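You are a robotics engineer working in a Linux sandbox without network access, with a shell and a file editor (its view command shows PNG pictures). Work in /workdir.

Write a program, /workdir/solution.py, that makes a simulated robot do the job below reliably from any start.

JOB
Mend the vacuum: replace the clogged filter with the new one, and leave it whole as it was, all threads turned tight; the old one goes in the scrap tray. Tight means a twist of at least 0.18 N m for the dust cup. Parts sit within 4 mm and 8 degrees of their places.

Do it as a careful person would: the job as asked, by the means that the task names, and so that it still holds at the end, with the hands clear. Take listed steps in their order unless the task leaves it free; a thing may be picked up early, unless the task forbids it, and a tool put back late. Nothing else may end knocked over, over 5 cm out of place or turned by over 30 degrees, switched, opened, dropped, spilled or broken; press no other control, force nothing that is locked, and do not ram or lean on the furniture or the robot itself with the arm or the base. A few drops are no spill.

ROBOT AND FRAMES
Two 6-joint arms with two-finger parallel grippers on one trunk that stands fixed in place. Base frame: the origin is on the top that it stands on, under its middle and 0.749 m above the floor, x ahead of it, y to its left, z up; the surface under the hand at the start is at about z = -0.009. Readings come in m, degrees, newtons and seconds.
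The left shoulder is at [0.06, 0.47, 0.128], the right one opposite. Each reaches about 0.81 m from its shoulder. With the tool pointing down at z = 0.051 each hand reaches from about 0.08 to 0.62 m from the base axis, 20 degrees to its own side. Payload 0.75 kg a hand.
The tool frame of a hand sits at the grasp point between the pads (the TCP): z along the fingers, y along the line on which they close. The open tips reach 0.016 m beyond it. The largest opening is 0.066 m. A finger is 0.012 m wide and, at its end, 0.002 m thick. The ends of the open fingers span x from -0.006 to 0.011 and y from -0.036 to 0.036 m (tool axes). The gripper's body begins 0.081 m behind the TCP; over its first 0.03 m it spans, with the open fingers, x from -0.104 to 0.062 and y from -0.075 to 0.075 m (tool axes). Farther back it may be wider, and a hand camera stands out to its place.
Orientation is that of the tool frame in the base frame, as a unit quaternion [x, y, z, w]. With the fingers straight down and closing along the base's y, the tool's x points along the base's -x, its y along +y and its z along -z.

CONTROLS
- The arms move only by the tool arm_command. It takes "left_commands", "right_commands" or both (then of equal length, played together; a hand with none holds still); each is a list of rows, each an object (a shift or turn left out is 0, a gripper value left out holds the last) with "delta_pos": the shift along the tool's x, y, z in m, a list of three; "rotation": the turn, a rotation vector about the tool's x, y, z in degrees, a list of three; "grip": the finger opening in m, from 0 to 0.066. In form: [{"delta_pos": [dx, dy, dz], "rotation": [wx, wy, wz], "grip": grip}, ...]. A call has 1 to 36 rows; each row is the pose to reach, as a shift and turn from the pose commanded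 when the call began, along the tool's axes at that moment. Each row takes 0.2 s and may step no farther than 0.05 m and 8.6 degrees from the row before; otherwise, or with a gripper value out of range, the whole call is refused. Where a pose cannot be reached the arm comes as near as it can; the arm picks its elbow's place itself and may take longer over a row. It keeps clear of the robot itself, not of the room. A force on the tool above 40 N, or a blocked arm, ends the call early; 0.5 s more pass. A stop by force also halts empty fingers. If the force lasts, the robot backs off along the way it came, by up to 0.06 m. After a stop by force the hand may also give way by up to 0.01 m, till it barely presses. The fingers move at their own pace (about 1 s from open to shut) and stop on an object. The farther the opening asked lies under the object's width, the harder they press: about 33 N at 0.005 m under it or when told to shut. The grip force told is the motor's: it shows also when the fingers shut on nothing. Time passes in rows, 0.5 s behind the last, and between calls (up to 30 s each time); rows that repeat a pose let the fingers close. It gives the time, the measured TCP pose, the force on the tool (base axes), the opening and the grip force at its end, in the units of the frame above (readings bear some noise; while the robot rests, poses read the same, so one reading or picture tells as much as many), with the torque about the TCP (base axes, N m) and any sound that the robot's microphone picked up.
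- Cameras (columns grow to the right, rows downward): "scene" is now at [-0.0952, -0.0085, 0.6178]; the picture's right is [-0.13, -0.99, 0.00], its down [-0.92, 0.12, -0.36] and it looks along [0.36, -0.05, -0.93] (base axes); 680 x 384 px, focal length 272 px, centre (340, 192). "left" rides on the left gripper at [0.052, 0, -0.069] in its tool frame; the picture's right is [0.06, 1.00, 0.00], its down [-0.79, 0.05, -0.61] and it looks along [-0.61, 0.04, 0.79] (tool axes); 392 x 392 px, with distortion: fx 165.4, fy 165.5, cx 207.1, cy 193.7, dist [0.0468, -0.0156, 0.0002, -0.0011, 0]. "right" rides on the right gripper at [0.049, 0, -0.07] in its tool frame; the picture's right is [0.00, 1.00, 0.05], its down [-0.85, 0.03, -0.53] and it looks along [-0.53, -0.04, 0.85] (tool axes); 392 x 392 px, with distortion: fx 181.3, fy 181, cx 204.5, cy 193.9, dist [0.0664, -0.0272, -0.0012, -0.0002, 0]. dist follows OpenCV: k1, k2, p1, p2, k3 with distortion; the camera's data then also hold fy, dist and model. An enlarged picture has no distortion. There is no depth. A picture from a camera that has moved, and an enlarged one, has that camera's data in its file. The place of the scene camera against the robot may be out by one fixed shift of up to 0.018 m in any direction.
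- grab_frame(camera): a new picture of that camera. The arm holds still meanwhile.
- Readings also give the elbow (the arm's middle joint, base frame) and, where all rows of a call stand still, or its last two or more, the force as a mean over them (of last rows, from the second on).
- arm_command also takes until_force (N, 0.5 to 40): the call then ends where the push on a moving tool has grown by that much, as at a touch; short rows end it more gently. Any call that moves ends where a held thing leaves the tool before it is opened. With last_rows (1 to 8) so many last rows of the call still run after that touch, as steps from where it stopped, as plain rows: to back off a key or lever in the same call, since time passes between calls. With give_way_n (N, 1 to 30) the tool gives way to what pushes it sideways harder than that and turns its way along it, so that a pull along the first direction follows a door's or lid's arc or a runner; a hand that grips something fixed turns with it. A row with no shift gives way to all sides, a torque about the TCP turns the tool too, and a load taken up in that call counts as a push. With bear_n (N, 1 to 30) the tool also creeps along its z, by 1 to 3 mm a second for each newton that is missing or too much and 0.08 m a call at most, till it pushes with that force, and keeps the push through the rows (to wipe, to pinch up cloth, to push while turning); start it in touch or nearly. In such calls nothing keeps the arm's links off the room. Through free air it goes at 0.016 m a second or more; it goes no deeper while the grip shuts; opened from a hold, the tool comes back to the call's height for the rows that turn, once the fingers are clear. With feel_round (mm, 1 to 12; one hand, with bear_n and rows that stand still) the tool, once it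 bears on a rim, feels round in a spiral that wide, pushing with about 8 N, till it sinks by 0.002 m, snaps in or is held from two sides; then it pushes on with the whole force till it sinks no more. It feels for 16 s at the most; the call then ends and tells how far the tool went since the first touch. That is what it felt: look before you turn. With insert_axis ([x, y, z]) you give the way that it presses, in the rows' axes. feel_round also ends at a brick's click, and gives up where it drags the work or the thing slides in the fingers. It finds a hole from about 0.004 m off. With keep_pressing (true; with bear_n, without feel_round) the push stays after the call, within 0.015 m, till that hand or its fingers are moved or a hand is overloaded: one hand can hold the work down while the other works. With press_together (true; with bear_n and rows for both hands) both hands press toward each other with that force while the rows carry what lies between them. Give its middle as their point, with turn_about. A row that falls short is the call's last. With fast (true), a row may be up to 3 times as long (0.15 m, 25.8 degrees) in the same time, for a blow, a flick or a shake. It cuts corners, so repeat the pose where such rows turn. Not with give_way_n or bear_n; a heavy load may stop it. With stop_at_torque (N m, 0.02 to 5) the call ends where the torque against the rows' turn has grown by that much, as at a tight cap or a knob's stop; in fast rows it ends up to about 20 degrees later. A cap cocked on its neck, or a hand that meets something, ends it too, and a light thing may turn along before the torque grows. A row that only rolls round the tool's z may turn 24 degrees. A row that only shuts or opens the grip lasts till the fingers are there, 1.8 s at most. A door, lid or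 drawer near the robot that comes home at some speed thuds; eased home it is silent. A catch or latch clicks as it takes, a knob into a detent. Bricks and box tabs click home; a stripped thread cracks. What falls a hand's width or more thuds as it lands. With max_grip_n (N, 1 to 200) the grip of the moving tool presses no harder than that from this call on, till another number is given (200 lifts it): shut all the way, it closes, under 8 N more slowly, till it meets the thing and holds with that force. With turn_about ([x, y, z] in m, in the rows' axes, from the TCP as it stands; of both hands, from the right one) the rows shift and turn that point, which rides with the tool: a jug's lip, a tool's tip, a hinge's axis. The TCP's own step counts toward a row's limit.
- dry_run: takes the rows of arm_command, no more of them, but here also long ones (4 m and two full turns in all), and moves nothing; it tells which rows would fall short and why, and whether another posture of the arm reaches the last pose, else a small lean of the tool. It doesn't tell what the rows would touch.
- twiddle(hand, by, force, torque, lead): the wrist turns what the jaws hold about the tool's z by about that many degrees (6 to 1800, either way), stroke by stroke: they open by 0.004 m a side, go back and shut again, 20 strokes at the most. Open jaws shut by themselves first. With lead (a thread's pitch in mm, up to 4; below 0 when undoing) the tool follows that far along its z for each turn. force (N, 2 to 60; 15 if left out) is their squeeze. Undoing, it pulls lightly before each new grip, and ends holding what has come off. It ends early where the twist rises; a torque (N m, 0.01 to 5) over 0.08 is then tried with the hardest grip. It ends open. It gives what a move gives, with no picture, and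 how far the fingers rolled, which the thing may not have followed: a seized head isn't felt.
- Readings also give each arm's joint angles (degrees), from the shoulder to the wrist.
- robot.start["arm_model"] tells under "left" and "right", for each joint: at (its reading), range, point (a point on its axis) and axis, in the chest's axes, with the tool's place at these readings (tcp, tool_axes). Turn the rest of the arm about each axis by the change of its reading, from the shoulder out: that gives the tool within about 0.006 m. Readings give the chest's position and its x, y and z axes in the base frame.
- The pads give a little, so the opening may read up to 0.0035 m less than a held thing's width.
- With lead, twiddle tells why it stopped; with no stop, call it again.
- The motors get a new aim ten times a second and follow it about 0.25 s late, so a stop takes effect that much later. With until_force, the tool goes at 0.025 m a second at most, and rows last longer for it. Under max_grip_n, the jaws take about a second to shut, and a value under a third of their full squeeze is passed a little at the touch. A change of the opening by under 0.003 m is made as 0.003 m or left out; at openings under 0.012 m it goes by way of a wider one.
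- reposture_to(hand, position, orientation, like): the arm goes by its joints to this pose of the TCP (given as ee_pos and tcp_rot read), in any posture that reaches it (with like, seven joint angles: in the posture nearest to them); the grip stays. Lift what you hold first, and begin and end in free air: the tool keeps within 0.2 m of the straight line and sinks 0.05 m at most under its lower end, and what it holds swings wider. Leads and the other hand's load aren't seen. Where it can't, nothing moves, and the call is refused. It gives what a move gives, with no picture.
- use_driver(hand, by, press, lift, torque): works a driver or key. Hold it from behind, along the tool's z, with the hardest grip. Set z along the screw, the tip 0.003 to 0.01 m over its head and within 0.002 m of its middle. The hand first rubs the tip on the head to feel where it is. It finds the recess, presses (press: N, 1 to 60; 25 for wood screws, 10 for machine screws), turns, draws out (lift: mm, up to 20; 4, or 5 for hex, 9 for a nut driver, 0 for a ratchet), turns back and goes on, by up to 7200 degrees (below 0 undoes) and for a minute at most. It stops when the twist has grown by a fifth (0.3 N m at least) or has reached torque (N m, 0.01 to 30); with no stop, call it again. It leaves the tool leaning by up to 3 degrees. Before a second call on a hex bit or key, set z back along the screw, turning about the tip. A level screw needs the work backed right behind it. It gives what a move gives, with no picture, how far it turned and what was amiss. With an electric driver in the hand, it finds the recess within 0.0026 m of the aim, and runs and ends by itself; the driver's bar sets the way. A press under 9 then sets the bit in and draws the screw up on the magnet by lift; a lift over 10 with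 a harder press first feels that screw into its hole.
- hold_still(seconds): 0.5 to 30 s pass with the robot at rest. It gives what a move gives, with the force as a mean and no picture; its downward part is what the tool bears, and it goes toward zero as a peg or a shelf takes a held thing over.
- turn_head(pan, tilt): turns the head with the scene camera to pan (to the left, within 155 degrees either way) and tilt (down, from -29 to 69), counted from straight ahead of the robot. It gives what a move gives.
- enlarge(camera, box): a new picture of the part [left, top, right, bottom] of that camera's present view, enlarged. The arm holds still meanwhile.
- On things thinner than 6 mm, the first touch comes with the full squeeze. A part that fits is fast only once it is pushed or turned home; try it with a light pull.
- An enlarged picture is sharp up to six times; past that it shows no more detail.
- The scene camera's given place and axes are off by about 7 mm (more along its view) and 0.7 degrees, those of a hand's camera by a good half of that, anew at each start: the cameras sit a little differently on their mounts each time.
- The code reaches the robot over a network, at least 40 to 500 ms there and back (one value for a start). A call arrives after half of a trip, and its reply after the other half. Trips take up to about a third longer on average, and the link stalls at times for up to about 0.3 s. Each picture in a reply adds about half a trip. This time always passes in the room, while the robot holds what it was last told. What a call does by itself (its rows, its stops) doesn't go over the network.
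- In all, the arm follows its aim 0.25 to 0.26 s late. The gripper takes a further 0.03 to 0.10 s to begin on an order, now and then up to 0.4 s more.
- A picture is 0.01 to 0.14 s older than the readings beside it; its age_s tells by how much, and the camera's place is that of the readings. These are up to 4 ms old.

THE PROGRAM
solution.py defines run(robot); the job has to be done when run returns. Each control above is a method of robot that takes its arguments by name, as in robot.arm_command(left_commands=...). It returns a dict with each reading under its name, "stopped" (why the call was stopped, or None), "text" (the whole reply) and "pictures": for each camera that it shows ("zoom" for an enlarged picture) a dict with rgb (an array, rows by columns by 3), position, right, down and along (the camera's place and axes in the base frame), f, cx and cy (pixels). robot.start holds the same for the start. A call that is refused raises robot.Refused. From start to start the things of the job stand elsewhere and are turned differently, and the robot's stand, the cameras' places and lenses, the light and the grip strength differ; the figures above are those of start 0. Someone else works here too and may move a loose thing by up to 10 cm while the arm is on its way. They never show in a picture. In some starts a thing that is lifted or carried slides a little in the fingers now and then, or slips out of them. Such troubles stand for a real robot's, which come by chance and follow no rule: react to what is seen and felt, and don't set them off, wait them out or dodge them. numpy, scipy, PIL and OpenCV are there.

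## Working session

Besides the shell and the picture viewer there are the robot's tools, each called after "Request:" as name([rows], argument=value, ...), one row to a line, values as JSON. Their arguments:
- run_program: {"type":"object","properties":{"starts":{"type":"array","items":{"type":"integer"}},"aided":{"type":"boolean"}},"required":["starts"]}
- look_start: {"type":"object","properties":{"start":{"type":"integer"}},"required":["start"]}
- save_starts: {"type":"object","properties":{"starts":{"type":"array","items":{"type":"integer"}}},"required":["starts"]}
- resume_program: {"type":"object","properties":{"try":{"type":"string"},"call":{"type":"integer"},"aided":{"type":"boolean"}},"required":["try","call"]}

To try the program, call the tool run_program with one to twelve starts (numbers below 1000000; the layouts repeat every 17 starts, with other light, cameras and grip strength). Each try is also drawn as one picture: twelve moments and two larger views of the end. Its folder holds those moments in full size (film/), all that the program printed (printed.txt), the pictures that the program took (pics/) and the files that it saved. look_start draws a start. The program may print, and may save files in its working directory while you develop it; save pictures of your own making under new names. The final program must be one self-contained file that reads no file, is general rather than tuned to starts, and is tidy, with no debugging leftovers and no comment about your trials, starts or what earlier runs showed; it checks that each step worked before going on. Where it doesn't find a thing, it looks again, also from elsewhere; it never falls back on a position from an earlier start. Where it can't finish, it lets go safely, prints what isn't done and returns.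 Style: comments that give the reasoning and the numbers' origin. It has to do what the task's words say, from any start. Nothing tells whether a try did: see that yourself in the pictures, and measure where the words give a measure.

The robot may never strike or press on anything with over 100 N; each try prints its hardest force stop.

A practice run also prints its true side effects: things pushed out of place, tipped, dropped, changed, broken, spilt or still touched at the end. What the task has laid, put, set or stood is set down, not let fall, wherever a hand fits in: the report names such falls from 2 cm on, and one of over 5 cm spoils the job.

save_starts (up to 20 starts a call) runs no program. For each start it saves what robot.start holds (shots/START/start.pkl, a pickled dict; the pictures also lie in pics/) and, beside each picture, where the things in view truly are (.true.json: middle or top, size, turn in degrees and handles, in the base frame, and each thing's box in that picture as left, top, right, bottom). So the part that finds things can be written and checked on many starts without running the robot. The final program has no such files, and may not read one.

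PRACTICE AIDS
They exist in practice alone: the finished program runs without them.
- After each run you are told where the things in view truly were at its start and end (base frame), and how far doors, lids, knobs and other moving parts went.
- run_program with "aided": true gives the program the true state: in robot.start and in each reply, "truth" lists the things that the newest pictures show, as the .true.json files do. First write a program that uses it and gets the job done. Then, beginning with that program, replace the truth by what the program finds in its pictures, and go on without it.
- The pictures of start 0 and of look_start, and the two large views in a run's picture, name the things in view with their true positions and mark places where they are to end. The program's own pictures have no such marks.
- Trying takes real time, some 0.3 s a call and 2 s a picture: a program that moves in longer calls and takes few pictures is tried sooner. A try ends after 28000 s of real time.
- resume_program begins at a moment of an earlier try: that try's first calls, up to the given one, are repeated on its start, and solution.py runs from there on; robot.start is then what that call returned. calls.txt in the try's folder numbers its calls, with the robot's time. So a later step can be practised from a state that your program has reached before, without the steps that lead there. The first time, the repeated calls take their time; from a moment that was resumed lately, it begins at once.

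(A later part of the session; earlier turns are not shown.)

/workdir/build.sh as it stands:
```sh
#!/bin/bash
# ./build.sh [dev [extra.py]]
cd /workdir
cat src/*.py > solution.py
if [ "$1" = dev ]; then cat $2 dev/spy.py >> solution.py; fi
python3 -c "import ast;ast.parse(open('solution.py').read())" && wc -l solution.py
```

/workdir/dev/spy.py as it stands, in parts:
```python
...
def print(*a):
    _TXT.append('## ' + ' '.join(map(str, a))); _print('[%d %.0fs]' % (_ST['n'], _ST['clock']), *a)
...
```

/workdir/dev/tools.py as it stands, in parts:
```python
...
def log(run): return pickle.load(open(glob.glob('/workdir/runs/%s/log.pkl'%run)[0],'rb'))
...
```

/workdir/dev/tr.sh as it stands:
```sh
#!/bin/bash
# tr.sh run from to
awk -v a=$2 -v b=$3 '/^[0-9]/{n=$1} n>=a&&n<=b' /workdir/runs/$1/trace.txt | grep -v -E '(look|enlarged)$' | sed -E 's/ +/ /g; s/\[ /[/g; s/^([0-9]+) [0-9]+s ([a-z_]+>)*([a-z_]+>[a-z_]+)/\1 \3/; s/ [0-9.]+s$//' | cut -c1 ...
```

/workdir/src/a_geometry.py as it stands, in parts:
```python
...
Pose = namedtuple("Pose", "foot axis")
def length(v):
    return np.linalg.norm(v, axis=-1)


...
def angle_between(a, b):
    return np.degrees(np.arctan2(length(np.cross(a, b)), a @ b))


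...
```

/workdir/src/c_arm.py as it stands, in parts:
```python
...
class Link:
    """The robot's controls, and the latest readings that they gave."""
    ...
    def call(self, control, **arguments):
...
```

View /workdir/runs/016_start0/film.png

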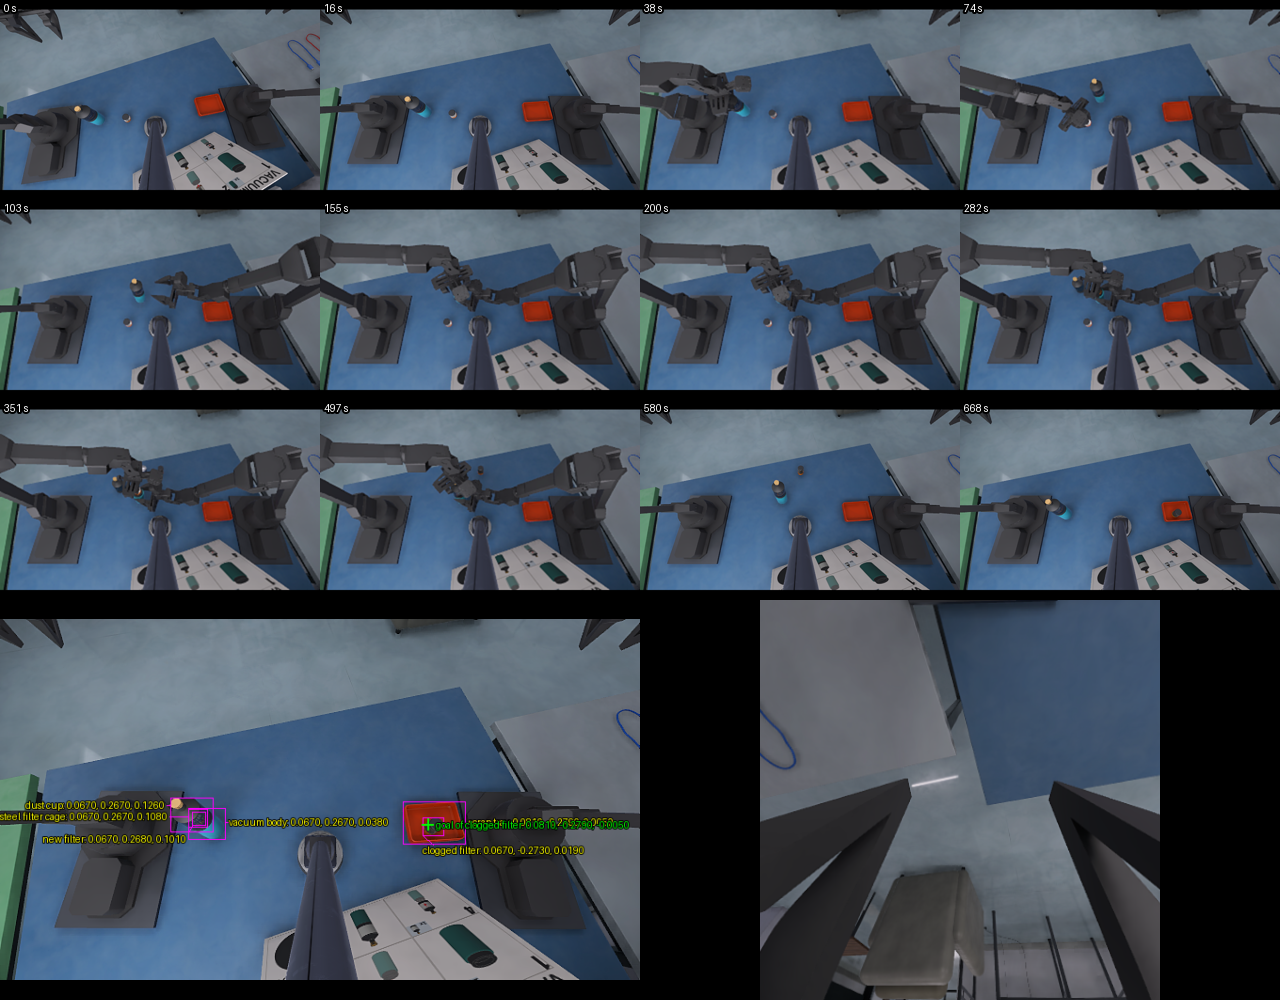

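```bash
cd /workdir && dev/tr.sh 016_start2 28 72 260
```

```text
 fit vacuum: q0.81 foot [183.6 -64.6 -11.1] d [-1. -0.2 1. ] ax [0.2 -0.2]
29 settle>go l [180.9 -59.6 56.7] F[-2 11 4] T-0.07 w66.1 g0
30 settle>go l [182.1 -65.6 56.3] F[-4 11 4] T0.06 w66.1 g0
31 hold_body>settle l [184.4 -65.6 56.3] F[-2 8 6] T-0.04 w66.1 g0
32 hold_body>grip l [184.5 -65.7 56.4] F[-2 8 5] T0.06 w52.2 g33 {body [176 -63 40] t0 y-86.0} {cage [176 -63 112] t0 y-86.0} {dust cup [176 -63 132] t0 y40.0} {clogged filter [176 -63 105] t0 y-86.0}
33 shift>go l [184.5 -65.7 56.4] F[-3 10 9] T0.07 w52.2 g33
35 hover>travel r [176.8 -63.1 234. ] F[-4 -15 -7] T-0.01 w66.1 g0
 fit vacuum: q0.81 foot [173.5 -55.2 -9.2] d [-3.2 7.7 -3.2] ax [-0.2 -0.9]
38 hover>go r [172.1 -59.4 220.4] F[6 17 7] T0.01 w66.1 g0
 fit vacuum: q0.81 foot [172.4 -59.8 -9.1] d [-0.1 -0.7 0.2] ax [-0. 0.]
40 clasp>go r [172.1 -59.5 127.2] F[1 3 6] T0.02 w66.1 g0
 fit dust cup: q0.80 foot [172.4 -59.4 76.2] d [0. 0.3 -0.6] ax [0.1 -0. ]
43 clasp>grip r [172.6 -59.6 127. ] F[2 7 12] T0.06 w53.9 g33
44 regrip>grip r [172.5 -59.9 126.4] F[0 1 5] T-0.02 w65.8 g0
45 settle>go r [172.8 -59.2 126.4] F[-4 -10 -2] T0.02 w65.8 g0
46 regrip>grip r [173.3 -59.3 126.9] F[-3 -7 0] T0.0 w53.1 g33
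47 unscrew>go r [173.1 -59.2 128.1] F[4 16 2] T-0.06 w53.1 g33 {dust cup [177 -63 133] t0 y150.0}
48 regrip>grip r [173. -59.5 127.9] F[4 14 2] T-0.02 w65.8 g0
49 settle>go r [172.9 -59.6 128.3] F[4 12 2] T0.01 w66.1 g0
50 regrip>grip r [172.9 -59.5 128.3] F[2 12 1] T0.0 w53.1 g33
51 unscrew>go r [173.2 -59.3 129.4] F[-1 -7 -10] T-0.06 w53.1 g33
52 regrip>grip r [173.2 -60. 129.9] F[-1 -5 -7] T-0.04 w66.1 g0
53 settle>go r [172.2 -58.4 129.6] F[1 0 3] T0.05 w66.1 g0
54 regrip>settle r [171.8 -59.4 129.8] F[-2 -7 0] T-0.01 w66.1 g0
55 regrip>grip r [172.9 -59.6 129.8] F[0 0 3] T0.07 w54.2 g33
56 unscrew>go r [173.2 -59.5 130.7] F[3 4 6] T-0.04 w54.2 g33
57 regrip>grip r [172.6 -59.4 130.6] F[1 3 1] T-0.05 w65.5 g0
58 settle>go r [172.1 -59.7 130.2] F[-1 -3 2] T0.0 w66.1 g0
59 regrip>grip r [173.2 -60.2 130.2] F[0 -2 2] T0.04 w53.4 g33
60 unscrew>go r [173.2 -59.7 130.6] F[-1 -6 -2] T-0.04 w53.4 g33 {dust cup [176 -63 136] t1 y121.0}
61 regrip>grip r [172.9 -59.6 130.6] F[-1 -7 0] T0.0 w65.5 g0
62 settle>go r [171.7 -59.2 129.3] F[3 9 -1] T0.04 w66.1 g0
63 regrip>grip r [172.8 -59.2 129.5] F[4 10 0] T0.07 w52.8 g33
64 unscrew>go r [172.7 -59.8 131.5] F[0 0 -8] T0.01 w52.8 g34 {dust cup [176 -64 138] t0 y-127.0}
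65 shift>go r [172.7 -59.8 134.3] F[1 0 -10] T0.01 w52.8 g33 {dust cup [176 -64 140] t0 y-127.0}
66 unscrew>go r [172.7 -59.2 132.9] F[4 16 2] T-0.03 w52.8 g32
67 regrip>grip r [172.6 -59. 132.2] F[4 17 3] T-0.02 w65.8 g0 {dust cup [177 -64 136] t0 y-127.0}
68 settle>go r [172.4 -59.9 131.2] F[2 2 -2] T-0.01 w65.8 g0
69 regrip>grip r [172.9 -60.1 131.2] F[4 13 4] T-0.01 w54.2 g34
70 unscrew>go r [190.1 -62.6 138.4] F[0 0 0] T0.0 w0.0 g26 !! stopped in row 24 (right hand): the held thing left the tool; the commanded pose is now the measured one {body [173 -59 44] t11 y-75.0} {cage [162 -51 115] t11 y-75.0} {dust cup [158 -50 138] t11 y-
71 relax>reposture r [190.1 -62.6 138.4] F[0 0 -1] T0.0 w0.0 g25
## CRASH remove:1414>unscrew:1437>go:616>follow:611 Missing('the dust cup slipped out of the fingers')
```

View /workdir/runs/016_start2/film.png

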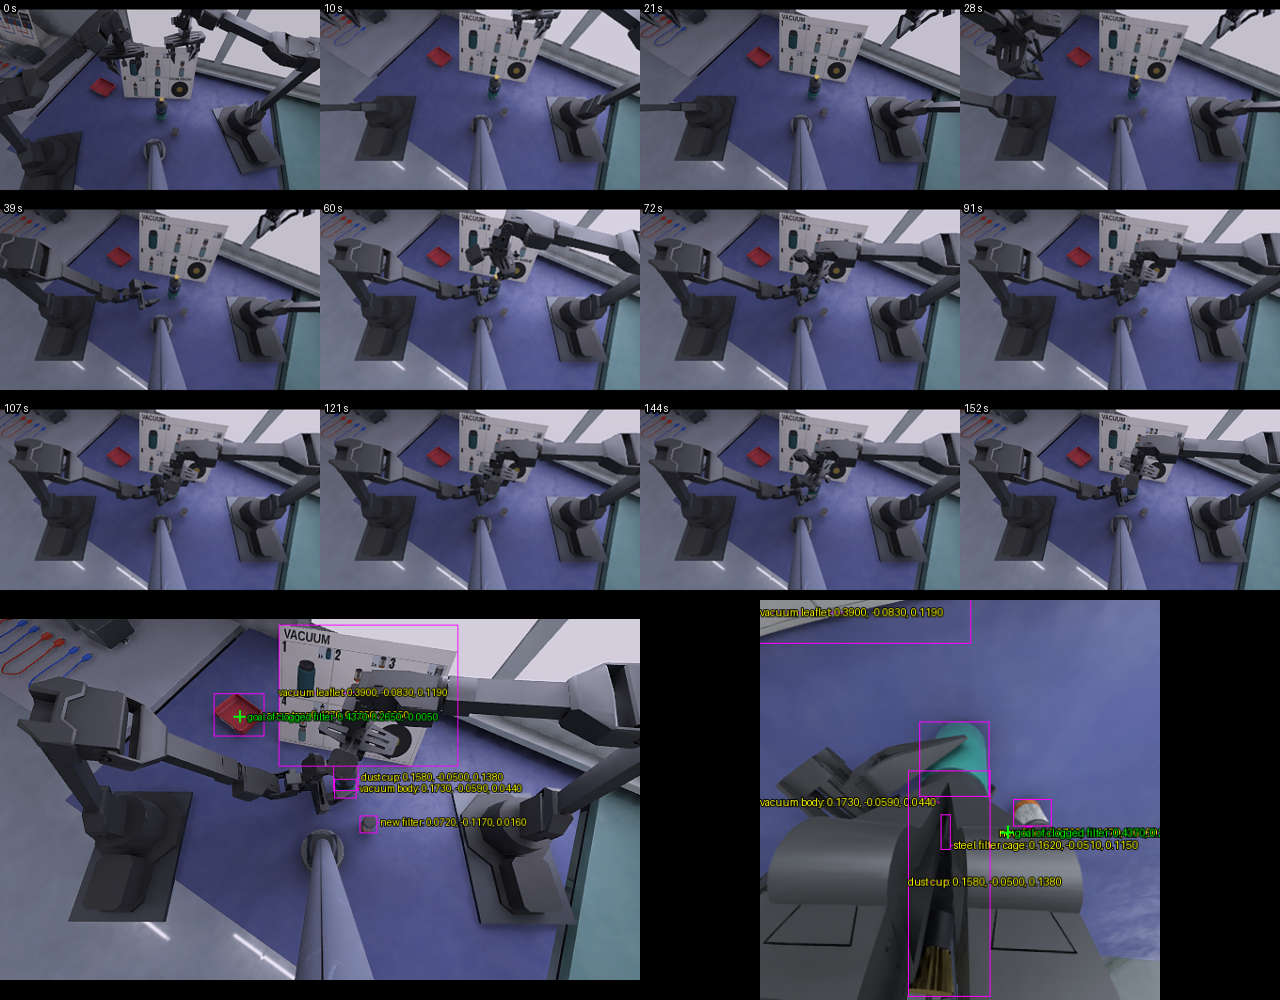

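```bash
cd /workdir && ls runs/016_start2 runs/016_start2/film && python3 - <<'E'
exec(open('dev/tools.py').read())
L=log('016_start2')
for e in L:
    if e['kind']=='call' and e['n'] in (69,70): print(e['rep']['text'][:2500]); print(len(e['args'].get('right_commands')))
E
```

```text
runs/016_start2:
calls.txt
film
film.png
log.pkl
pics
printed.txt
solution.py
trace.txt

runs/016_start2/film:
00_0s.png
01_10s.png
02_21s.png
03_28s.png
04_39s.png
05_60s.png
06_72s.png
07_91s.png
08_107s.png
09_121s.png
10_144s.png
11_152s.png
clock: 145.5
left_ee_pos: [0.1857, -0.0662, 0.0563]
left_tcp_rot: [0.495, 0.617, -0.373, 0.486]
left_wrist_force: [-1.9, 7.4, 5.4]
left_mean force: [-1.81, 7.37, 5.87]
left_torque: [0.11, 0.0, -0.07]
left_width: 0.0522
left_gripper_force: 32.4
left_joint angles: [77.1, 29.2, 0.0, 118.8, 1.2, -43.5, -1.9]
left_elbow: [0.1041, 0.2767, 0.3611]
right_ee_pos: [0.1729, -0.0601, 0.1312]
right_tcp_rot: [-0.396, 0.918, 0.007, 0.005]
right_wrist_force: [3.6, 13.0, 3.9]
right_mean force: [3.06, 10.9, 2.96]
right_torque: [-0.46, 0.03, -0.01]
right_width: 0.0542
right_gripper_force: 33.5
right_joint angles: [74.6, 14.2, 0.0, 90.0, 0.1, 75.0, 27.8]
right_elbow: [0.0951, -0.3439, 0.4041]
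right joints allow a turn about the tool's z of: [140.0, -200.0]
chest position: [0.0001, 0.0, 0.1279]
chest axes: [[1.0, 0.0, 0.0], [0.0, 1.0, 0.0], [0.0, 0.0, 1.0]]
head pan, tilt: [0.1, 68.7]
1
clock: 151.2
left_ee_pos: [0.1814, -0.0689, 0.0591]
left_tcp_rot: [0.521, 0.59, -0.359, 0.501]
left_wrist_force: [-0.6, -2.5, 1.2]
left_torque: [0.36, 0.18, 0.08]
left_width: 0.051
left_gripper_force: 27.6
left_joint angles: [77.5, 29.3, 0.0, 118.6, 0.5, -44.0, -6.1]
left_elbow: [0.1029, 0.2762, 0.3608]
right_ee_pos: [0.1901, -0.0626, 0.1384]
right_tcp_rot: [0.974, -0.227, 0.016, -0.013]
right_wrist_force: [0.1, 0.0, -0.3]
right_torque: [0.05, 0.06, 0.0]
right_width: 0.0
right_gripper_force: 25.8
right_joint angles: [73.1, 13.9, 0.0, 89.0, -1.8, 75.5, -80.3]
right_elbow: [0.0981, -0.3461, 0.4052]
right joints allow a turn about the tool's z of: [250.0, -90.0]
chest position: [0.0001, 0.0, 0.1279]
chest axes: [[1.0, 0.0, 0.0], [0.0, 1.0, 0.0], [0.0, 0.0, 1.0]]
head pan, tilt: [0.1, 68.7]
stopped in row 24 (right hand): the held thing left the tool; the commanded pose is now the measured one
26
```

```bash
cd /workdir && dev/tr.sh 016_start4 62 100 230 | grep -v regrip; echo; dev/tr.sh 016_start4 226 262 230
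```

```text
62 hold_body>settle l [225.3 -113.4 63.4] F[-1 3 3] T0.0 w66.1 g0
63 hold_body>grip l [225.9 -113.1 61.9] F[-2 5 5] T0.07 w51.3 g33
64 shift>go l [225.9 -113.3 61.9] F[-2 9 8] T0.02 w51.3 g33
66 hover>travel r [236.9 -113.3 230.1] F[-6 -12 -5] T-0.01 w65.8 g0
 fit vacuum: q0.79 foot [235.7 -111. -3.3] d [1. 1.8 2.7] ax [-0.9 0.8]
69 hover>go r [233.1 -107.8 223. ] F[1 1 5] T0.04 w65.8 g0
 fit vacuum: q0.78 foot [232.3 -108.3 -3.8] d [0. -0.4 -0.6] ax [-0.1 0.1]
72 clasp>go r [231.6 -108.6 131.6] F[1 2 4] T-0.02 w65.8 g0
 fit dust cup: q0.74 foot [231.6 -108.1 81.1] d [-0.2 -0.1 0.4] ax [0. -0.1]
74 clasp>grip r [231.7 -108.6 130.8] F[-4 -8 0] T0.0 w53.4 g32
76 settle>go r [231.8 -108.9 128.3] F[-2 -5 0] T0.0 w66.1 g0
77 settle>go r [230.9 -108.2 130.2] F[1 1 -7] T0.06 w66.1 g0
79 unscrew>go r [230.8 -108.6 132.2] F[4 13 2] T-0.04 w53.1 g33 {dust cup [230 -109 138] t0 y98.0}
81 settle>go r [232. -109.3 131.7] F[-3 -7 -2] T0.03 w66.1 g0
83 unscrew>go r [231.7 -108.5 132.5] F[-5 -6 1] T-0.1 w51.6 g33
85 settle>go r [231.9 -108.7 131.4] F[6 12 0] T-0.04 w65.5 g0
87 unscrew>go r [231.4 -108.7 132.2] F[-1 1 -8] T-0.11 w52.8 g33
89 settle>go r [232.5 -108.1 136.5] F[1 4 -2] T0.0 w65.8 g0
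90 settle>go r [232.1 -108. 133.2] F[0 0 3] T0.05 w65.8 g0
92 unscrew>go r [231. -108.8 133.4] F[0 1 -7] T-0.02 w53.1 g32
94 settle>go r [231.9 -108.4 135.6] F[-3 -6 -5] T0.05 w66.1 g0
96 unscrew>go r [231.3 -108.1 136.8] F[-2 -1 2] T-0.01 w51.6 g33 {dust cup [231 -109 142] t0 y178.0}
97 shift>go r [232.2 -108.5 141.3] F[1 1 -7] T0.01 w51.6 g33 {dust cup [232 -109 146] t0 y179.0}
98 shift>go r [232.1 -108.3 152.1] F[1 0 -8] T-0.01 w51.6 g33 {dust cup [232 -109 157] t0 y179.0}
99 remove>go r [232.5 -107.3 213.3] F[-1 2 -8] T-0.02 w51.6 g33 {dust cup [232 -108 218] t0 y179.0}

226 install>press_down r [232. -108.6 124.1] F[3 3 16] T0.06 w38.0 g32
## proud cage 0.0009349364788093784
227 release>grip r [231.9 -108.5 124.1] F[-1 -1 0] T-0.04 w56.8 g0
228 release>go r [231.3 -107.8 173.5] F[1 0 -7] T0.04 w56.8 g0
229 release>grip r [231.5 -108.1 174.8] F[4 6 -4] T0.03 w65.8 g0
 fit vacuum: q0.85 foot [231.8 -109.3 -3. ] d [0.3 -0.2 0.4] ax [0.1 0.1]
234 hover>travel r [232.1 -109. 183. ] F[-4 -12 -6] T0.03 w65.8 g0
 fit vacuum: q0.82 foot [232.1 -109. -2.7] d [0.1 0. 0.3] ax [-0.1 -0.1]
236 hover>travel r [242. -239.9 146.9] F[7 10 3] T0.04 w65.8 g0
 fit dust cup: q0.83 foot [241. -240.3 -4. ] d [0.4 -1.2 -0.4] ax [-0. 0.5]
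238 clasp>settle r [241.2 -239.7 146.9] F[7 8 0] T0.03 w65.8 g0
239 clasp>go r [240.7 -238.5 46.4] F[1 0 6] T-0.07 w65.8 g0
 fit dust cup: q0.74 foot [240.2 -239.4 -3.2] d [-0.8 -0.5 0.9] ax [-0. -0.3]
241 clasp>settle r [240.3 -239.1 44.9] F[-1 -1 2] T-0.01 w65.8 g0
242 clasp>grip r [240.3 -239.1 44.9] F[-1 -1 2] T-0.05 w51.6 g33
243 shift>go r [240.5 -239. 64.3] F[2 0 -9] T0.03 w51.6 g33 {dust cup [240 -238 55] t3 y69.0}
 fit dust cup: q0.25 foot [240. -240.6 16.2] d [-0.5 -0.8 0. ] ax [-0.2 0.8]
 fit dust cup: q0.73 foot [239.6 -241.2 -0.8] d [-4.5 -6. -17.3] ax [1.7 2.7]
246 install>travel r [231.6 -112. 234. ] F[-6 -12 -8] T-0.04 w51.6 g33 {dust cup [231 -113 222] t0 y124.0}
247 install>travel r [232.4 -110.2 235. ] F[-5 -12 -8] T0.0 w51.6 g33 {dust cup [232 -111 223] t0 y124.0}
 fit dust cup: q0.47 foot [232.8 -111.2 169.8] d [0.8 -1.7 0.1] ax [0.2 0.8]
 fit dust cup: q0.72 foot [232.6 -110.5 166.6] d [2.8 -8.6 -3.7] ax [0.4 -0. ]
 fit vacuum: q0.72 foot [231.4 -109.2 -2.1] d [-0.4 0.1 0.7] ax [0.1 -0.1]
250 settle>go r [232.1 -109.2 216.2] F[6 9 5] T0.02 w51.6 g33 {dust cup [232 -110 205] t0 y124.0}
 fit dust cup: q0.71 foot [232.5 -109.7 147.9] d [0.2 -0. -0.2] ax [0.1 0. ]
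 fit vacuum: q0.72 foot [232. -109.5 -1.5] d [-0. -0.1 0.5] ax [-0. -0.]
252 settle>go r [231.8 -108.9 168.6] F[1 0 6] T0.01 w51.6 g33 {dust cup [231 -110 157] t0 y123.0}
 fit dust cup: q0.68 foot [232.9 -109.9 100.8] d [0.4 -0.2 0.2] ax [-0.3 0.2]
 fit dust cup: q0.69 foot [233. -110. 100.8] d [2.9 -8.2 -0.1] ax [-0.4 0.2]
 fit vacuum: q0.71 foot [232.1 -109.5 -1.1] d [0.1 0. 0.4] ax [-0. 0.]
255 install>settle r [231.5 -109.1 167.8] F[1 2 4] T0.03 w51.6 g33
258 press_down>go r [231.4 -109.3 163.6] F[1 1 6] T0.08 w51.6 g33 {dust cup [231 -110 152] t0 y124.0}
259 install>press_down r [231.4 -109.1 161.4] F[0 2 5] T0.01 w51.6 g33 {dust cup [231 -110 150] t0 y124.0}
260 install>press_down r [231.6 -108.8 160.5] F[2 3 10] T0.03 w51.6 g33
261 install>press_down r [231.5 -108.9 160.5] F[4 4 19] T0.11 w51.6 g33
## proud dust cup 0.00930793473900822
## CRASH install:1469 Trouble('the dust cup does not go home')
```

```bash
cd /workdir && dev/tr.sh 016_start7 244 268 230
```

```text
244 hover>travel r [76.6 -198.4 148.5] F[0 -11 -3] T0.02 w65.9 g0
 fit dust cup: q0.81 foot [78.5 -199.6 -2.8] d [0.2 -1.4 -0.1] ax [-0.1 0.5]
247 clasp>go r [77.4 -197.4 48.4] F[1 2 7] T0.0 w65.9 g0
 fit dust cup: q0.78 foot [78.4 -197.7 -2.8] d [0.1 0.6 0.1] ax [-0.1 -0.1]
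250 clasp>grip r [77.4 -197.5 48.2] F[0 1 7] T-0.04 w52.6 g25
251 shift>go r [77.9 -197.2 65.9] F[0 -1 -10] T0.05 w52.6 g24 {dust cup [80 -199 68] t0 y-160.0}
 fit dust cup: q0.77 foot [78.2 -197.8 14.9] d [0.4 0.2 -0. ] ax [0.1 0.6]
253 install>travel r [164. -109.6 220. ] F[-5 -14 -8] T-0.06 w52.6 g25 {dust cup [165 -111 222] t0 y-146.0}
 fit dust cup: q0.79 foot [164.7 -109.7 169.2] d [0.5 -0.1 0.1] ax [-0.1 0.1]
 fit vacuum: q0.74 foot [164.3 -110.5 -1.9] d [-0. -0.2 0.3] ax [0. -0.]
256 settle>go r [164.3 -109.6 198.7] F[0 4 6] T0.0 w52.6 g25 {dust cup [166 -111 201] t1 y-146.0}
257 install>settle r [164.2 -109.9 198.7] F[0 1 2] T-0.01 w52.6 g25
 fit dust cup: q0.79 foot [164.7 -109.6 148.1] d [0.5 -0.1 0.3] ax [-0.1 -0.2]
 fit vacuum: q0.74 foot [164.2 -110.2 -1.6] d [-0.1 0.3 0.2] ax [0. -0.]
260 settle>go r [163.9 -110.5 150.8] F[1 3 6] T0.0 w52.6 g25 {dust cup [165 -112 153] t0 y-146.0}
 fit dust cup: q0.79 foot [164.2 -110.7 100.1] d [0.2 -0.6 0.1] ax [-0.1 -0.1]
 fit vacuum: q0.46 foot [165.1 -107. -0.5] d [0.9 3.3 1.2] ax [-0. 0.]
263 settle>go r [164.9 -107.1 149.2] F[-4 -13 -6] T0.0 w52.6 g25 {dust cup [166 -109 152] t0 y-146.0}
265 press_down>go r [165.5 -107.6 145.9] F[0 2 6] T-0.01 w52.6 g25 {dust cup [167 -109 148] t0 y-146.0}
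266 install>press_down r [165.6 -106.9 144. ] F[0 3 6] T-0.01 w52.6 g25 {dust cup [167 -109 146] t0 y-146.0}
267 install>press_down r [165.6 -106.7 143.5] F[2 5 13] T0.07 w52.6 g24
## proud dust cup 0.009550294663303968
## CRASH install:1469 Trouble('the dust cup does not go home')
```

```bash
cd /workdir && cat > /tmp/x1.py <<'E'

def run(robot):
    link=Link(robot)
    def show(t,rep):
        T={x['name']:x for x in link.call('grab_frame',camera='left')['truth']}
        print(t, link.poses['right'][0]*1000, [(k,np.array(T[k]['centre'])*1000,T[k].get('tilt')) for k in ('vacuum body','dust cup') if k in T], rep['stopped'], rep['right_wrist_force'], [l for l in rep['text'].split('\n') if l.split(':')[0] not in rep and 'joints allow' not in l])
    show('start',robot.start)
    rep=link.call('arm_command',right_commands=[{'delta_pos':[0,0,0]}]*3,bear_n=8,feel_round=4)
    show('felt',rep)
E
./build.sh dev /tmp/x1.py
```

```text
1625 solution.py
```

Request:
resume_program(try="016_start7", call=267, aided=true)

```text
start 7: the program ran to its end; ended at 441 s after 3 calls; force stops 0; side effects: kv body is still touched; kv cup is still touched; picture: runs/017_start7/film.png
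truly, at the start (base frame, m): vacuum body middle [0.056, -0.216, 0.045], turned -33.0 degrees; new filter middle [0.238, -0.402, 0.022], turned 95.0 degrees; steel filter cage middle [0.056, -0.216, 0.115], turned -33.0 degrees; dust cup middle [0.056, -0.216, 0.133], turned -33.0 degrees; clogged filter middle [0.056, -0.216, 0.108], turned -33.0 degrees; scrap tray inside top [0.221, 0.177, 0.002], turned -128.0 degrees; vacuum leaflet middle [0.439, -0.233, 0.123], turned -100.0 degrees; scrap tray middle [0.221, 0.177, 0.012], turned -128.0 degrees
truly, at the end (base frame, m): vacuum body middle [0.165, -0.11, 0.045], turned -32.0 degrees; new filter middle [0.165, -0.11, 0.108], turned 156.0 degrees; steel filter cage middle [0.166, -0.111, 0.115], turned -34.0 degrees; dust cup middle [0.164, -0.11, 0.139], turned -152.0 degrees; clogged filter middle [-0.137, -0.142, 0.022], turned -8.0 degrees; vacuum leaflet middle [0.439, -0.233, 0.123], turned -100.0 degrees; scrap tray middle [0.221, 0.177, 0.012], turned -128.0 degrees
[1 0s] start [ 165.2 -106.7  143.4] [('vacuum body', array([ 165., -110.,   45.]), 0), ('dust cup', array([ 167., -108.,  146.]), 0)] None [1.5, 5.5, 14.2] []
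[3 441s] felt [ 163.  -111.   134.2] [('vacuum body', array([ 165., -110.,   45.]), 0), ('dust cup', array([ 164., -110.,  139.]), 0)] stopped in row 3 (right hand): it sank and bears again, or is held from two sides; the commanded pose is now the measured one [1.9, -1.2, 5.3] []
```

Request:
resume_program(try="016_start4", call=261, aided=true)

```text
start 4: the program ran to its end; ended at 515 s after 3 calls; force stops 0; side effects: kv body is still touched; kv cup is still touched; picture: runs/018_start4/film.png
truly, at the start (base frame, m): vacuum body middle [0.232, -0.108, 0.047], turned -89.0 degrees; new filter middle [0.371, 0.039, 0.023], turned 118.0 degrees; steel filter cage middle [0.232, -0.108, 0.118], turned -89.0 degrees; dust cup middle [0.232, -0.108, 0.137], turned -11.0 degrees; clogged filter middle [0.232, -0.108, 0.111], turned -89.0 degrees; scrap tray inside top [0.301, 0.373, 0.003], turned -76.0 degrees; vacuum leaflet middle [0.524, 0.115, 0.129], turned -80.0 degrees; scrap tray middle [0.301, 0.373, 0.013], turned -76.0 degrees
truly, at the end (base frame, m): vacuum body middle [0.23, -0.109, 0.048], turned -90.0 degrees; new filter middle [0.23, -0.109, 0.111], turned 140.0 degrees; steel filter cage middle [0.231, -0.108, 0.118], turned -86.0 degrees; dust cup middle [0.23, -0.109, 0.141], turned 123.0 degrees; clogged filter middle [0.018, -0.121, 0.023], turned -130.0 degrees; scrap tray inside top [0.301, 0.373, 0.003], turned -76.0 degrees; vacuum leaflet middle [0.524, 0.115, 0.129], turned -80.0 degrees
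[1 0s] start [ 231.6 -109.1  160.5] [('vacuum body', array([ 231., -109.,   47.]), 0), ('dust cup', array([ 231., -110.,  149.]), 1)] None [3.1, 5.6, 19.5] []
[3 514s] felt [ 229.8 -107.9  151.9] [('vacuum body', array([ 230., -109.,   48.]), 0), ('dust cup', array([ 230., -109.,  141.]), 0)] stopped in row 3 (right hand): it sank and bears again, or is held from two sides; the commanded pose is now the measured one [1.0, 1.3, 5.3] []
```

```bash
cd /workdir && cat > dev/slides.py <<'E'
# slides.py pattern : how loads moved in the fingers between looks
exec(open('/workdir/dev/tools.py').read())
import sys
for f in sorted(glob.glob('/workdir/runs/%s/log.pkl'%sys.argv[1])):
    L=pickle.load(open(f,'rb')); by={}
    for e in L:
        if e['kind']=='fit' and 'sight_load' in e['where']: by.setdefault(e['n'],[]).append(e)
    out=[]
    for n,es in by.items():
        ref=Pose(*es[0]['ref']); b=es[0]['fit']
        for e in es[1:]:
            if e['fit'] and e['fit'][1]>b[1]+.1: b=e['fit']
        p=Pose(*b[0]); d=(p.foot-ref.foot)*1000; a=angle_between(p.axis,ref.axis)
        if length(d)>2.5 or a>3 or b[1]<.6: out.append('%d %s %s q%.2f d%s a%.0f'%(n,es[0]['where'].split('>')[-2],es[0]['part']['name'][:8],b[1],np.round(d).astype(int),a))
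    print(f.split('/')[-2],len(by),'; '.join(out))
E
python3 dev/slides.py '016*'; dev/tr.sh 016_start1 100 116 200
```

```text
016_start0 26 145 put cage q0.60 d[ 1 -1  1] a1; 222 install cage q0.55 d[0 0 0] a0; 234 install cage q0.57 d[0 0 0] a0
016_start1 5 
016_start2 0 
016_start3 20 245 install dust cup q0.78 d[-3 -3 -6] a4
016_start4 20 123 put cage q0.68 d[ 0 -2 -3] a7; 125 put cage q0.55 d[0 0 0] a0; 212 install cage q0.58 d[0 0 0] a0; 245 install dust cup q0.73 d[ -1  -1 -17] a3; 249 install dust cup q0.72 d[ 1 -1 -3] a0
016_start7 20 218 install cage q0.57 d[0 0 0] a0; 221 install cage q0.74 d[ 0 -1 -3] a3
100 put>press_down r [260.3 -280. 33.8] F[1 2 7] T0.07 w38.9 g21 {cage [262 -281 26] t2 y-178.0}
101 put>press_down r [259.9 -280.1 30.5] F[0 1 7] T0.02 w38.9 g21 {cage [262 -281 22] t2 y-178.0}
102 put>press_down r [260.2 -279.9 30.3] F[-3 -1 15] T0.02 w38.9 g21
103 release>grip r [260.1 -279.9 28.3] F[1 1 6] T0.06 w56.8 g0
104 release>go r [261.6 -279.2 78.7] F[2 0 -9] T-0.07 w56.8 g0
105 release>grip r [261.6 -279. 78.8] F[1 1 -8] T0.04 w65.8 g0
 fit cage: q0.68 foot [259.9 -278.9 0.4] d [-1. 0.3 1.7] ax [0.1 -0.1]
107 hover>travel r [199. -78.5 183.6] F[-4 -12 -4] T-0.04 w65.8 g0
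 fit vacuum: q0.79 foot [197.7 -78.4 0.1] d [0.2 0. 0.1] ax [-0.1 -0. ]
109 clasp>go r [197.3 -78.5 123.7] F[1 1 5] T-0.01 w65.8 g0
 fit clogged filter: q0.82 foot [197.7 -76.3 90. ] d [0.2 2.2 -0.8] ax [-0.1 0. ]
111 settle>go r [197.2 -76. 124.6] F[-4 -12 -4] T0.0 w65.8 g0
112 clasp>grip r [196.9 -75.8 124. ] F[-4 -10 0] T-0.01 w32.2 g22
113 shift>go r [197. -74.7 134.7] F[0 2 -8] T-0.03 w32.2 g21 {clogged filter [201 -77 124] t0 y-119.0}
114 remove>go r [199.3 -78. 157.1] F[0 0 -8] T0.0 w32.2 g21 {clogged filter [204 -80 146] t1 y-119.0}
 fit clogged filter: q0.84 foot [199.4 -79.5 124.2] d [-0.1 -0.8 1.1] ax [-0.5 0.6]
## CRASH remove:1421>put:1300>travel:1241>way:1162 Trouble('the right arm has no clear way')
```

```bash
cd /workdir && cat > dev/hist.py <<'E'
# hist.py run name... : truth history
exec(open('/workdir/dev/tools.py').read())
import sys
L=log(sys.argv[1])
for name in sys.argv[2:]:
    last=None
    for e in L:
        if e['kind'] in('call','start'):
            for t in e['rep'].get('truth') or []:
                if t['name']==name:
                    cur=(np.round(np.array(t['centre'])*1000).astype(int),t.get('yaw'),t.get('tilt'))
                    if last is None or abs(cur[0]-last[0]).max()>(0 if 'tray' in name else 2) or abs(cur[1]-last[1])>1.5 or abs(cur[2]-last[2])>1:
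                        print(name[-5:],e['n'],'>'.join(e.get('where','').split('>')[-3:]),*cur); last=cur
E
python3 dev/hist.py 016_start0 'scrap tray' 'vacuum body'; dev/tr.sh 016_start0 318 387 170 | grep -v -E 'press_down|settle'
```

```text
 tray 0  [  81 -281    5] 94.0 0
 tray 358 scrap>put>press_down [  81 -280    5] 94.0 0
 tray 359 scrap>put>press_down [  81 -279    5] 94.0 0
 body 0  [ 78 271  38] 139.0 0
 body 30 take>shift>go [ 77 272  56] 139.0 0
 body 33 move_vacuum>put>travel [156 100  56] 138.0 0
 body 35 move_vacuum>put>go [156 101  44] 139.0 1
 body 36 put>press_down>go [154 102  39] 139.0 1
 body 281 install>tighten>go [151  97  40] 156.0 3
 body 282 install>tighten>twist [145  96  39] 156.0 2
 body 286 tighten>regrip>settle [148  96  39] 155.0 1
 body 288 tighten>regrip>grip [151  95  40] 154.0 3
 body 297 install>tighten>twist [148  96  39] 155.0 1
 body 304 tighten>regrip>grip [149  96  39] 154.0 3
 body 330 scrap>let_go>grip [149  94  38] 154.0 0
 body 374 take>shift>go [149  93  56] 154.0 0
 body 376 move_vacuum>put>travel [ 67 267  57] 154.0 0
 body 378 move_vacuum>put>go [ 67 267  45] 154.0 0
 body 380 move_vacuum>put>press_down [ 67 267  41] 154.0 0
 body 381 move_vacuum>put>press_down [ 67 267  38] 154.0 0
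318 regrip>grip l [158.8 107.9 122.1] F[0 -10 0] T0.07 w51.5 g33
319 shift>go l [159. 107.9 122.1] F[-2 1 7] T0.03 w51.5 g33
320 tighten>twist l [159.6 108.1 122.1] F[0 2 -1] T-0.27 w51.5 g33 !! stopped in row 3 (left hand): the torque grew by the amount asked; the commanded pose is now the mea
## stroke 481.9428676219794 stopped in row 3 (left hand): the torque grew by the amount asked; the commanded pose is now the measured one [-0.34, 0.09, -0.27]
321 relax>reposture l [159.6 108.1 122.1] F[1 1 0] T-0.03 w51.5 g33
322 tighten>twist l [159.7 108.1 122.1] F[0 -2 1] T0.35 w51.5 g32
## top up -14.642637253720839 [0.2, 0.2, 0.35]
323 relax>reposture l [159.7 108.1 122.1] F[0 1 0] T0.04 w51.4 g33
324 release>grip l [159.7 108.1 122.1] F[0 1 -2] T-0.01 w65.9 g0
325 release>go l [159.6 108.2 213.7] F[0 -1 -7] T0.01 w65.9 g0
 fit vacuum: q0.55 foot [160.9 102.8 -11. ] d [-0.8 -7.2 -1.6] ax [0.7 1.2]
 fit vacuum: q0.71 foot [159.7 100.1 -10.8] d [-2.1 -10. -1.4] ax [1.2 2.2]
328 rest>travel l [299.3 468.9 328.8] F[2 0 -6] T-0.04 w65.9 g0
329 shift>go r [147.2 109.8 46.3] F[1 13 -11] T-0.03 w48.0 g31
330 let_go>grip r [147.1 110.1 48.3] F[1 10 -10] T-0.06 w65.9 g0 {body [149 94 38] t0 y154.0} {new filter [149 94 101] t0 y63.0} {cage [149 93 108] t0 y156.0} {dust cup [
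331 let_go>go r [134.2 22.1 50. ] F[2 11 -8] T0.01 w65.9 g0
332 let_go>go r [134.8 20.6 149.1] F[0 -1 -10] T0.02 w65.9 g0
333 let_go>reposture r [96.3 -230.1 322.8] F[1 0 -8] T0.07 w65.9 g0
334 rest>travel r [298.8 -469.3 329.7] F[-3 1 -9] T0.02 w65.9 g0
335 find_tray>overview
## scrap [0.0293 0.0293] [-30 15]
336 hover>travel r [321.9 -0.4 77.4] F[-7 -16 -1] T-0.02 w65.9 g0
337 hover>travel r [320.9 1.4 76.9] F[-7 -15 0] T-0.01 w65.9 g0
 fit clogged filter: q0.88 foot [323.7 -10.8 -11.3] d [2.9 -12. 1.3] ax [-1.2 3. ]
340 hover>go r [320.9 -6.4 66.3] F[-1 -3 2] T0.12 w65.9 g0
 fit clogged filter: q0.88 foot [322. -6.6 -11.1] d [0.1 -0.3 0.8] ax [-0.1 0. ]
343 clasp>go r [321.4 -6.8 19.3] F[0 2 5] T-0.1 w65.9 g0
 fit clogged filter: q0.91 foot [321.7 -5.9 -10.4] d [-0.2 0.7 0.7] ax [0.1 0. ]
348 clasp>grip r [322.7 -5. 21.2] F[-1 -2 -1] T0.02 w30.4 g33
349 shift>go r [322.9 -5.3 40.5] F[0 -1 -8] T0.1 w30.4 g33 {clogged filter [315 -2 34] t0 y177.0}
 fit clogged filter: q0.91 foot [321.9 -5.9 8.5] d [0. -0. -0.4] ax [0.1 -0. ]
351 put>travel r [80.1 -278. 70.6] F[-2 0 7] T-0.14 w30.4 g33 {clogged filter [65 -277 63] t0 y-160.0}
 fit clogged filter: q0.85 foot [79.6 -278.5 39. ] d [0.1 0.1 0.4] ax [-0. -0.4]
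354 put>go r [81.3 -277.6 33.6] F[-3 1 7] T-0.12 w30.4 g33 {clogged filter [67 -276 26] t0 y-161.0}
360 release>grip r [82.1 -275.7 23.3] F[-1 0 7] T-0.02 w49.4 g0
361 release>go r [82.1 -276.4 73.9] F[3 2 -10] T0.11 w49.4 g0
362 release>grip r [81.5 -276.3 74. ] F[-2 0 -8] T-0.03 w65.9 g0
 fit clogged filter: q0.81 foot [81.9 -274.1 -6.6] d [0.6 -0. -0.4] ax [-0.2 -0.7]
364 rest>travel r [299.8 -470.5 329.2] F[-8 0 -10] T-0.04 w65.9 g0
365 hover>travel l [164.6 107.8 223. ] F[-3 11 -4] T0.05 w65.9 g0
 fit vacuum: q0.55 foot [160.6 103.7 -13.3] d [-3.9 -5.1 -2.5] ax [-0.1 -0.3]
 fit vacuum: q0.82 foot [163.8 109.6 -12.9] d [-0.6 0.8 -2. ] ax [-1.4 -2.5]
367 hover>go l [159.7 99.2 211.3] F[-2 12 -6] T-0.05 w65.9 g0
 fit vacuum: q0.81 foot [158.6 98.6 -12. ] d [0.6 -0.6 0.6] ax [-0. 0.1]
370 clasp>go l [158.2 98.9 121.6] F[0 -1 5] T0.01 w65.9 g0
 fit vacuum: q0.79 foot [158.1 98.7 -12.2] d [-0.5 -0.1 -0.2] ax [0. -0.]
373 clasp>grip l [158.2 98.5 120.7] F[-1 8 1] T-0.09 w51.5 g33
374 shift>go l [158.5 97.1 138. ] F[1 -1 -10] T0.01 w51.5 g33 {body [149 93 56] t0 y154.0} {new filter [149 93 118] t0 y63.0} {cage [149 92 125] t0 y156.0} {dust cup [149
 fit vacuum: q0.76 foot [158.2 98.6 5.4] d [0. 0.2 0.3] ax [0.1 -0.5]
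376 put>travel l [81.3 270.9 139.3] F[2 -13 -4] T-0.08 w51.5 g33 {body [67 267 57] t0 y154.0} {new filter [67 267 119] t0 y63.0} {cage [67 266 126] t0 y156.0} {dust cup [
 fit vacuum: q0.74 foot [81.2 271.7 6.4] d [0.1 -0.2 -0.2] ax [0.1 -0.3]
378 put>go l [81.2 271. 128.1] F[0 0 3] T0.01 w51.5 g33 {body [67 267 45] t0 y154.0} {new filter [67 267 108] t0 y63.0} {cage [67 266 115] t0 y156.0} {dust cup [67 267 13
383 release>grip l [81.4 271.3 118.7] F[0 0 7] T0.08 w65.9 g0
384 release>go l [79.4 270.3 212.1] F[-1 -2 -7] T0.02 w65.9 g0
 fit vacuum: q0.82 foot [82. 271.6 -11.8] d [0.7 1.3 -0.3] ax [-0. 0.1]
387 rest>travel l [300.9 470. 330.2] F[-6 -1 -10] T0.03 w65.9 g0
```

```bash
cd /workdir && dev/tr.sh 016_start0 264 292 260; python3 - <<'E'
exec(open('dev/tools.py').read())
L=log('016_start0')
for e in L:
    if e['kind']=='call' and e['n'] in (75,276,280,281,282,283,286,288):
        r=e['rep']
        if 'left_ee_pos' in r: print(e['n'],[r[s+'_'+k] for s in ('left','right') for k in ('ee_pos','joint angles','width')])
E
```

```text
 fit dust cup: q0.69 foot [161.1 110.6 136.2] d [-0.1 -0.1 -0. ] ax [0.2 -0.1]
 fit dust cup: q0.70 foot [161.1 110.6 136.2] d [1. 5.8 -0.5] ax [0.2 -0.1]
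 fit vacuum: q0.77 foot [162.2 110.3 -9.8] d [-0.1 0.1 0.1] ax [-0. 0.]
265 settle>go l [163.1 110.9 139. ] F[0 -1 4] T0.0 w51.9 g33 {dust cup [153 105 145] t0 y-4.0}
 fit dust cup: q0.75 foot [162.9 110.2 89.7] d [-0.1 0. -0.1] ax [-0.1 0. ]
 fit vacuum: q0.72 foot [161.7 110. -9.4] d [-0.5 -0.3 0.5] ax [-0. 0.]
267 install>settle l [163.1 111.2 138.7] F[1 -2 5] T-0.05 w51.9 g32
268 install>settle l [161.4 110.9 137.7] F[-1 1 3] T0.01 w51.9 g33
269 install>settle l [161.4 110.9 137.7] F[-1 2 4] T0.0 w51.9 g33
270 install>settle l [161.4 110.9 137.3] F[-2 4 1] T0.0 w51.9 g33
271 install>settle l [162.2 109.9 136.5] F[1 -4 3] T0.04 w51.9 g33 {dust cup [153 104 142] t1 y-3.0}
272 install>settle l [162.2 109.9 136.5] F[0 -2 2] T0.0 w51.9 g32
275 press_down>go l [162.2 110.1 131.8] F[0 3 2] T-0.02 w51.9 g33 {dust cup [153 104 138] t1 y-3.0}
276 install>press_down l [162.3 110.1 130.9] F[0 -1 4] T-0.01 w51.9 g33
277 install>press_down l [162. 109.9 128.2] F[0 -1 5] T0.01 w51.9 g33 {dust cup [153 104 134] t1 y-3.0}
278 install>press_down l [162. 109.5 125.7] F[-1 -2 5] T0.08 w51.8 g33 {dust cup [153 103 131] t1 y-2.0}
279 install>press_down l [162.2 109.6 124.8] F[0 -2 12] T0.03 w51.8 g32
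280 install>press_down l [162. 109.7 124.7] F[0 -5 18] T0.01 w51.8 g32
## proud dust cup 0.0022011435686945108
281 tighten>go l [153.1 110.6 125.3] F[-4 -5 8] T-0.71 w46.2 g31 {body [151 97 40] t3 y156.0} {new filter [154 94 102] t3 y62.0} {cage [155 93 109] t3 y156.0} {dust cup [155 93 131] t3 y16.0}
282 tighten>twist l [163. 111.2 124. ] F[1 1 -4] T0.15 w46.2 g31 {body [145 96 39] t2 y156.0} {new filter [143 95 102] t2 y62.0} {cage [144 94 109] t2 y156.0} {dust cup [142 95 130] t2 y-74.0}
## stroke 91.02283486755371 None [0.33, 0.36, 0.15]
283 regrip>grip l [162.2 111.2 124.4] F[1 4 -2] T0.03 w65.9 g0 {new filter [146 95 101] t1 y62.0} {cage [147 94 108] t1 y155.0} {dust cup [146 94 130] t1 y-75.0}
284 settle>go l [158.2 109.1 126.2] F[-4 11 -1] T-0.12 w65.9 g0 {new filter [148 94 102] t1 y61.0} {cage [149 93 108] t1 y155.0} {dust cup [148 94 130] t1 y-43.0}
285 settle>go l [159.1 108.7 126. ] F[0 -13 2] T-0.11 w65.9 g0
286 regrip>settle l [160.6 109.1 126.4] F[-2 -8 -2] T-0.05 w65.9 g0 {new filter [149 95 101] t1 y61.0} {dust cup [150 95 130] t1 y-41.0}
287 regrip>settle l [161.4 109.3 126.6] F[0 -13 -2] T-0.09 w65.9 g0
288 regrip>grip l [160. 108.1 128.3] F[-5 -4 1] T-0.02 w51.4 g32 {body [151 95 40] t3 y154.0} {new filter [153 98 102] t3 y61.0} {cage [154 97 109] t3 y154.0} {dust cup [154 99 131] t3 y-42.0}
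289 shift>go l [160. 108. 128.4] F[-3 -5 9] T0.04 w51.4 g33
290 tighten>twist l [166.8 108.5 128. ] F[1 -2 4] T0.12 w50.8 g31
## stroke 184.7475490954578 None [-0.03, -0.01, 0.12]
291 regrip>grip l [166.8 108.6 127.9] F[1 -2 2] T-0.01 w65.8 g0
292 settle>go l [162.5 110.4 123.2] F[3 -7 3] T0.0 w65.8 g0
276 [[0.1623, 0.1101, 0.1309], [75.7, 7.1, 0.0, 100.0, -2.9, 75.6, -23.4], 0.0519, [0.1466, 0.1091, 0.0474], [81.8, 33.6, 0.0, 110.0, 1.3, -37.2, -2.4], 0.0503]
280 [[0.162, 0.1097, 0.1247], [75.7, 7.4, 0.0, 100.8, -2.9, 74.2, -23.4], 0.0518, [0.147, 0.1091, 0.0475], [81.7, 33.6, 0.0, 109.9, 1.4, -37.3, -2.3], 0.0503]
281 [[0.1531, 0.1106, 0.1253], [76.3, 6.9, 0.0, 101.4, -1.6, 74.1, 28.4], 0.0462, [0.1478, 0.109, 0.0477], [81.7, 33.7, 0.0, 109.9, 1.5, -37.5, -1.4], 0.0487]
282 [[0.163, 0.1112, 0.124], [75.3, 6.8, 0.0, 101.7, -2.6, 73.2, -62.6], 0.0462, [0.1412, 0.1099, 0.0466], [82.2, 33.7, 0.0, 109.9, 0.8, -37.2, -3.8], 0.0482]
283 [[0.1622, 0.1112, 0.1244], [75.5, 6.8, 0.0, 101.7, -2.8, 73.2, -63.1], 0.0659, [0.1427, 0.1095, 0.0461], [82.1, 33.7, 0.0, 109.9, 0.9, -37.2, -2.3], 0.0482]
286 [[0.1606, 0.1091, 0.1264], [76.0, 7.1, 0.0, 100.9, -2.9, 73.9, 31.3], 0.0659, [0.1453, 0.1092, 0.046], [81.9, 33.7, 0.0, 109.9, 1.1, -37.2, -1.4], 0.0482]
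288 [[0.16, 0.1081, 0.1283], [76.2, 6.8, 0.0, 100.9, -3.2, 73.8, 31.7], 0.0514, [0.1483, 0.1093, 0.0467], [81.6, 33.8, 0.0, 109.8, 1.2, -37.2, -1.4], 0.0482]
```

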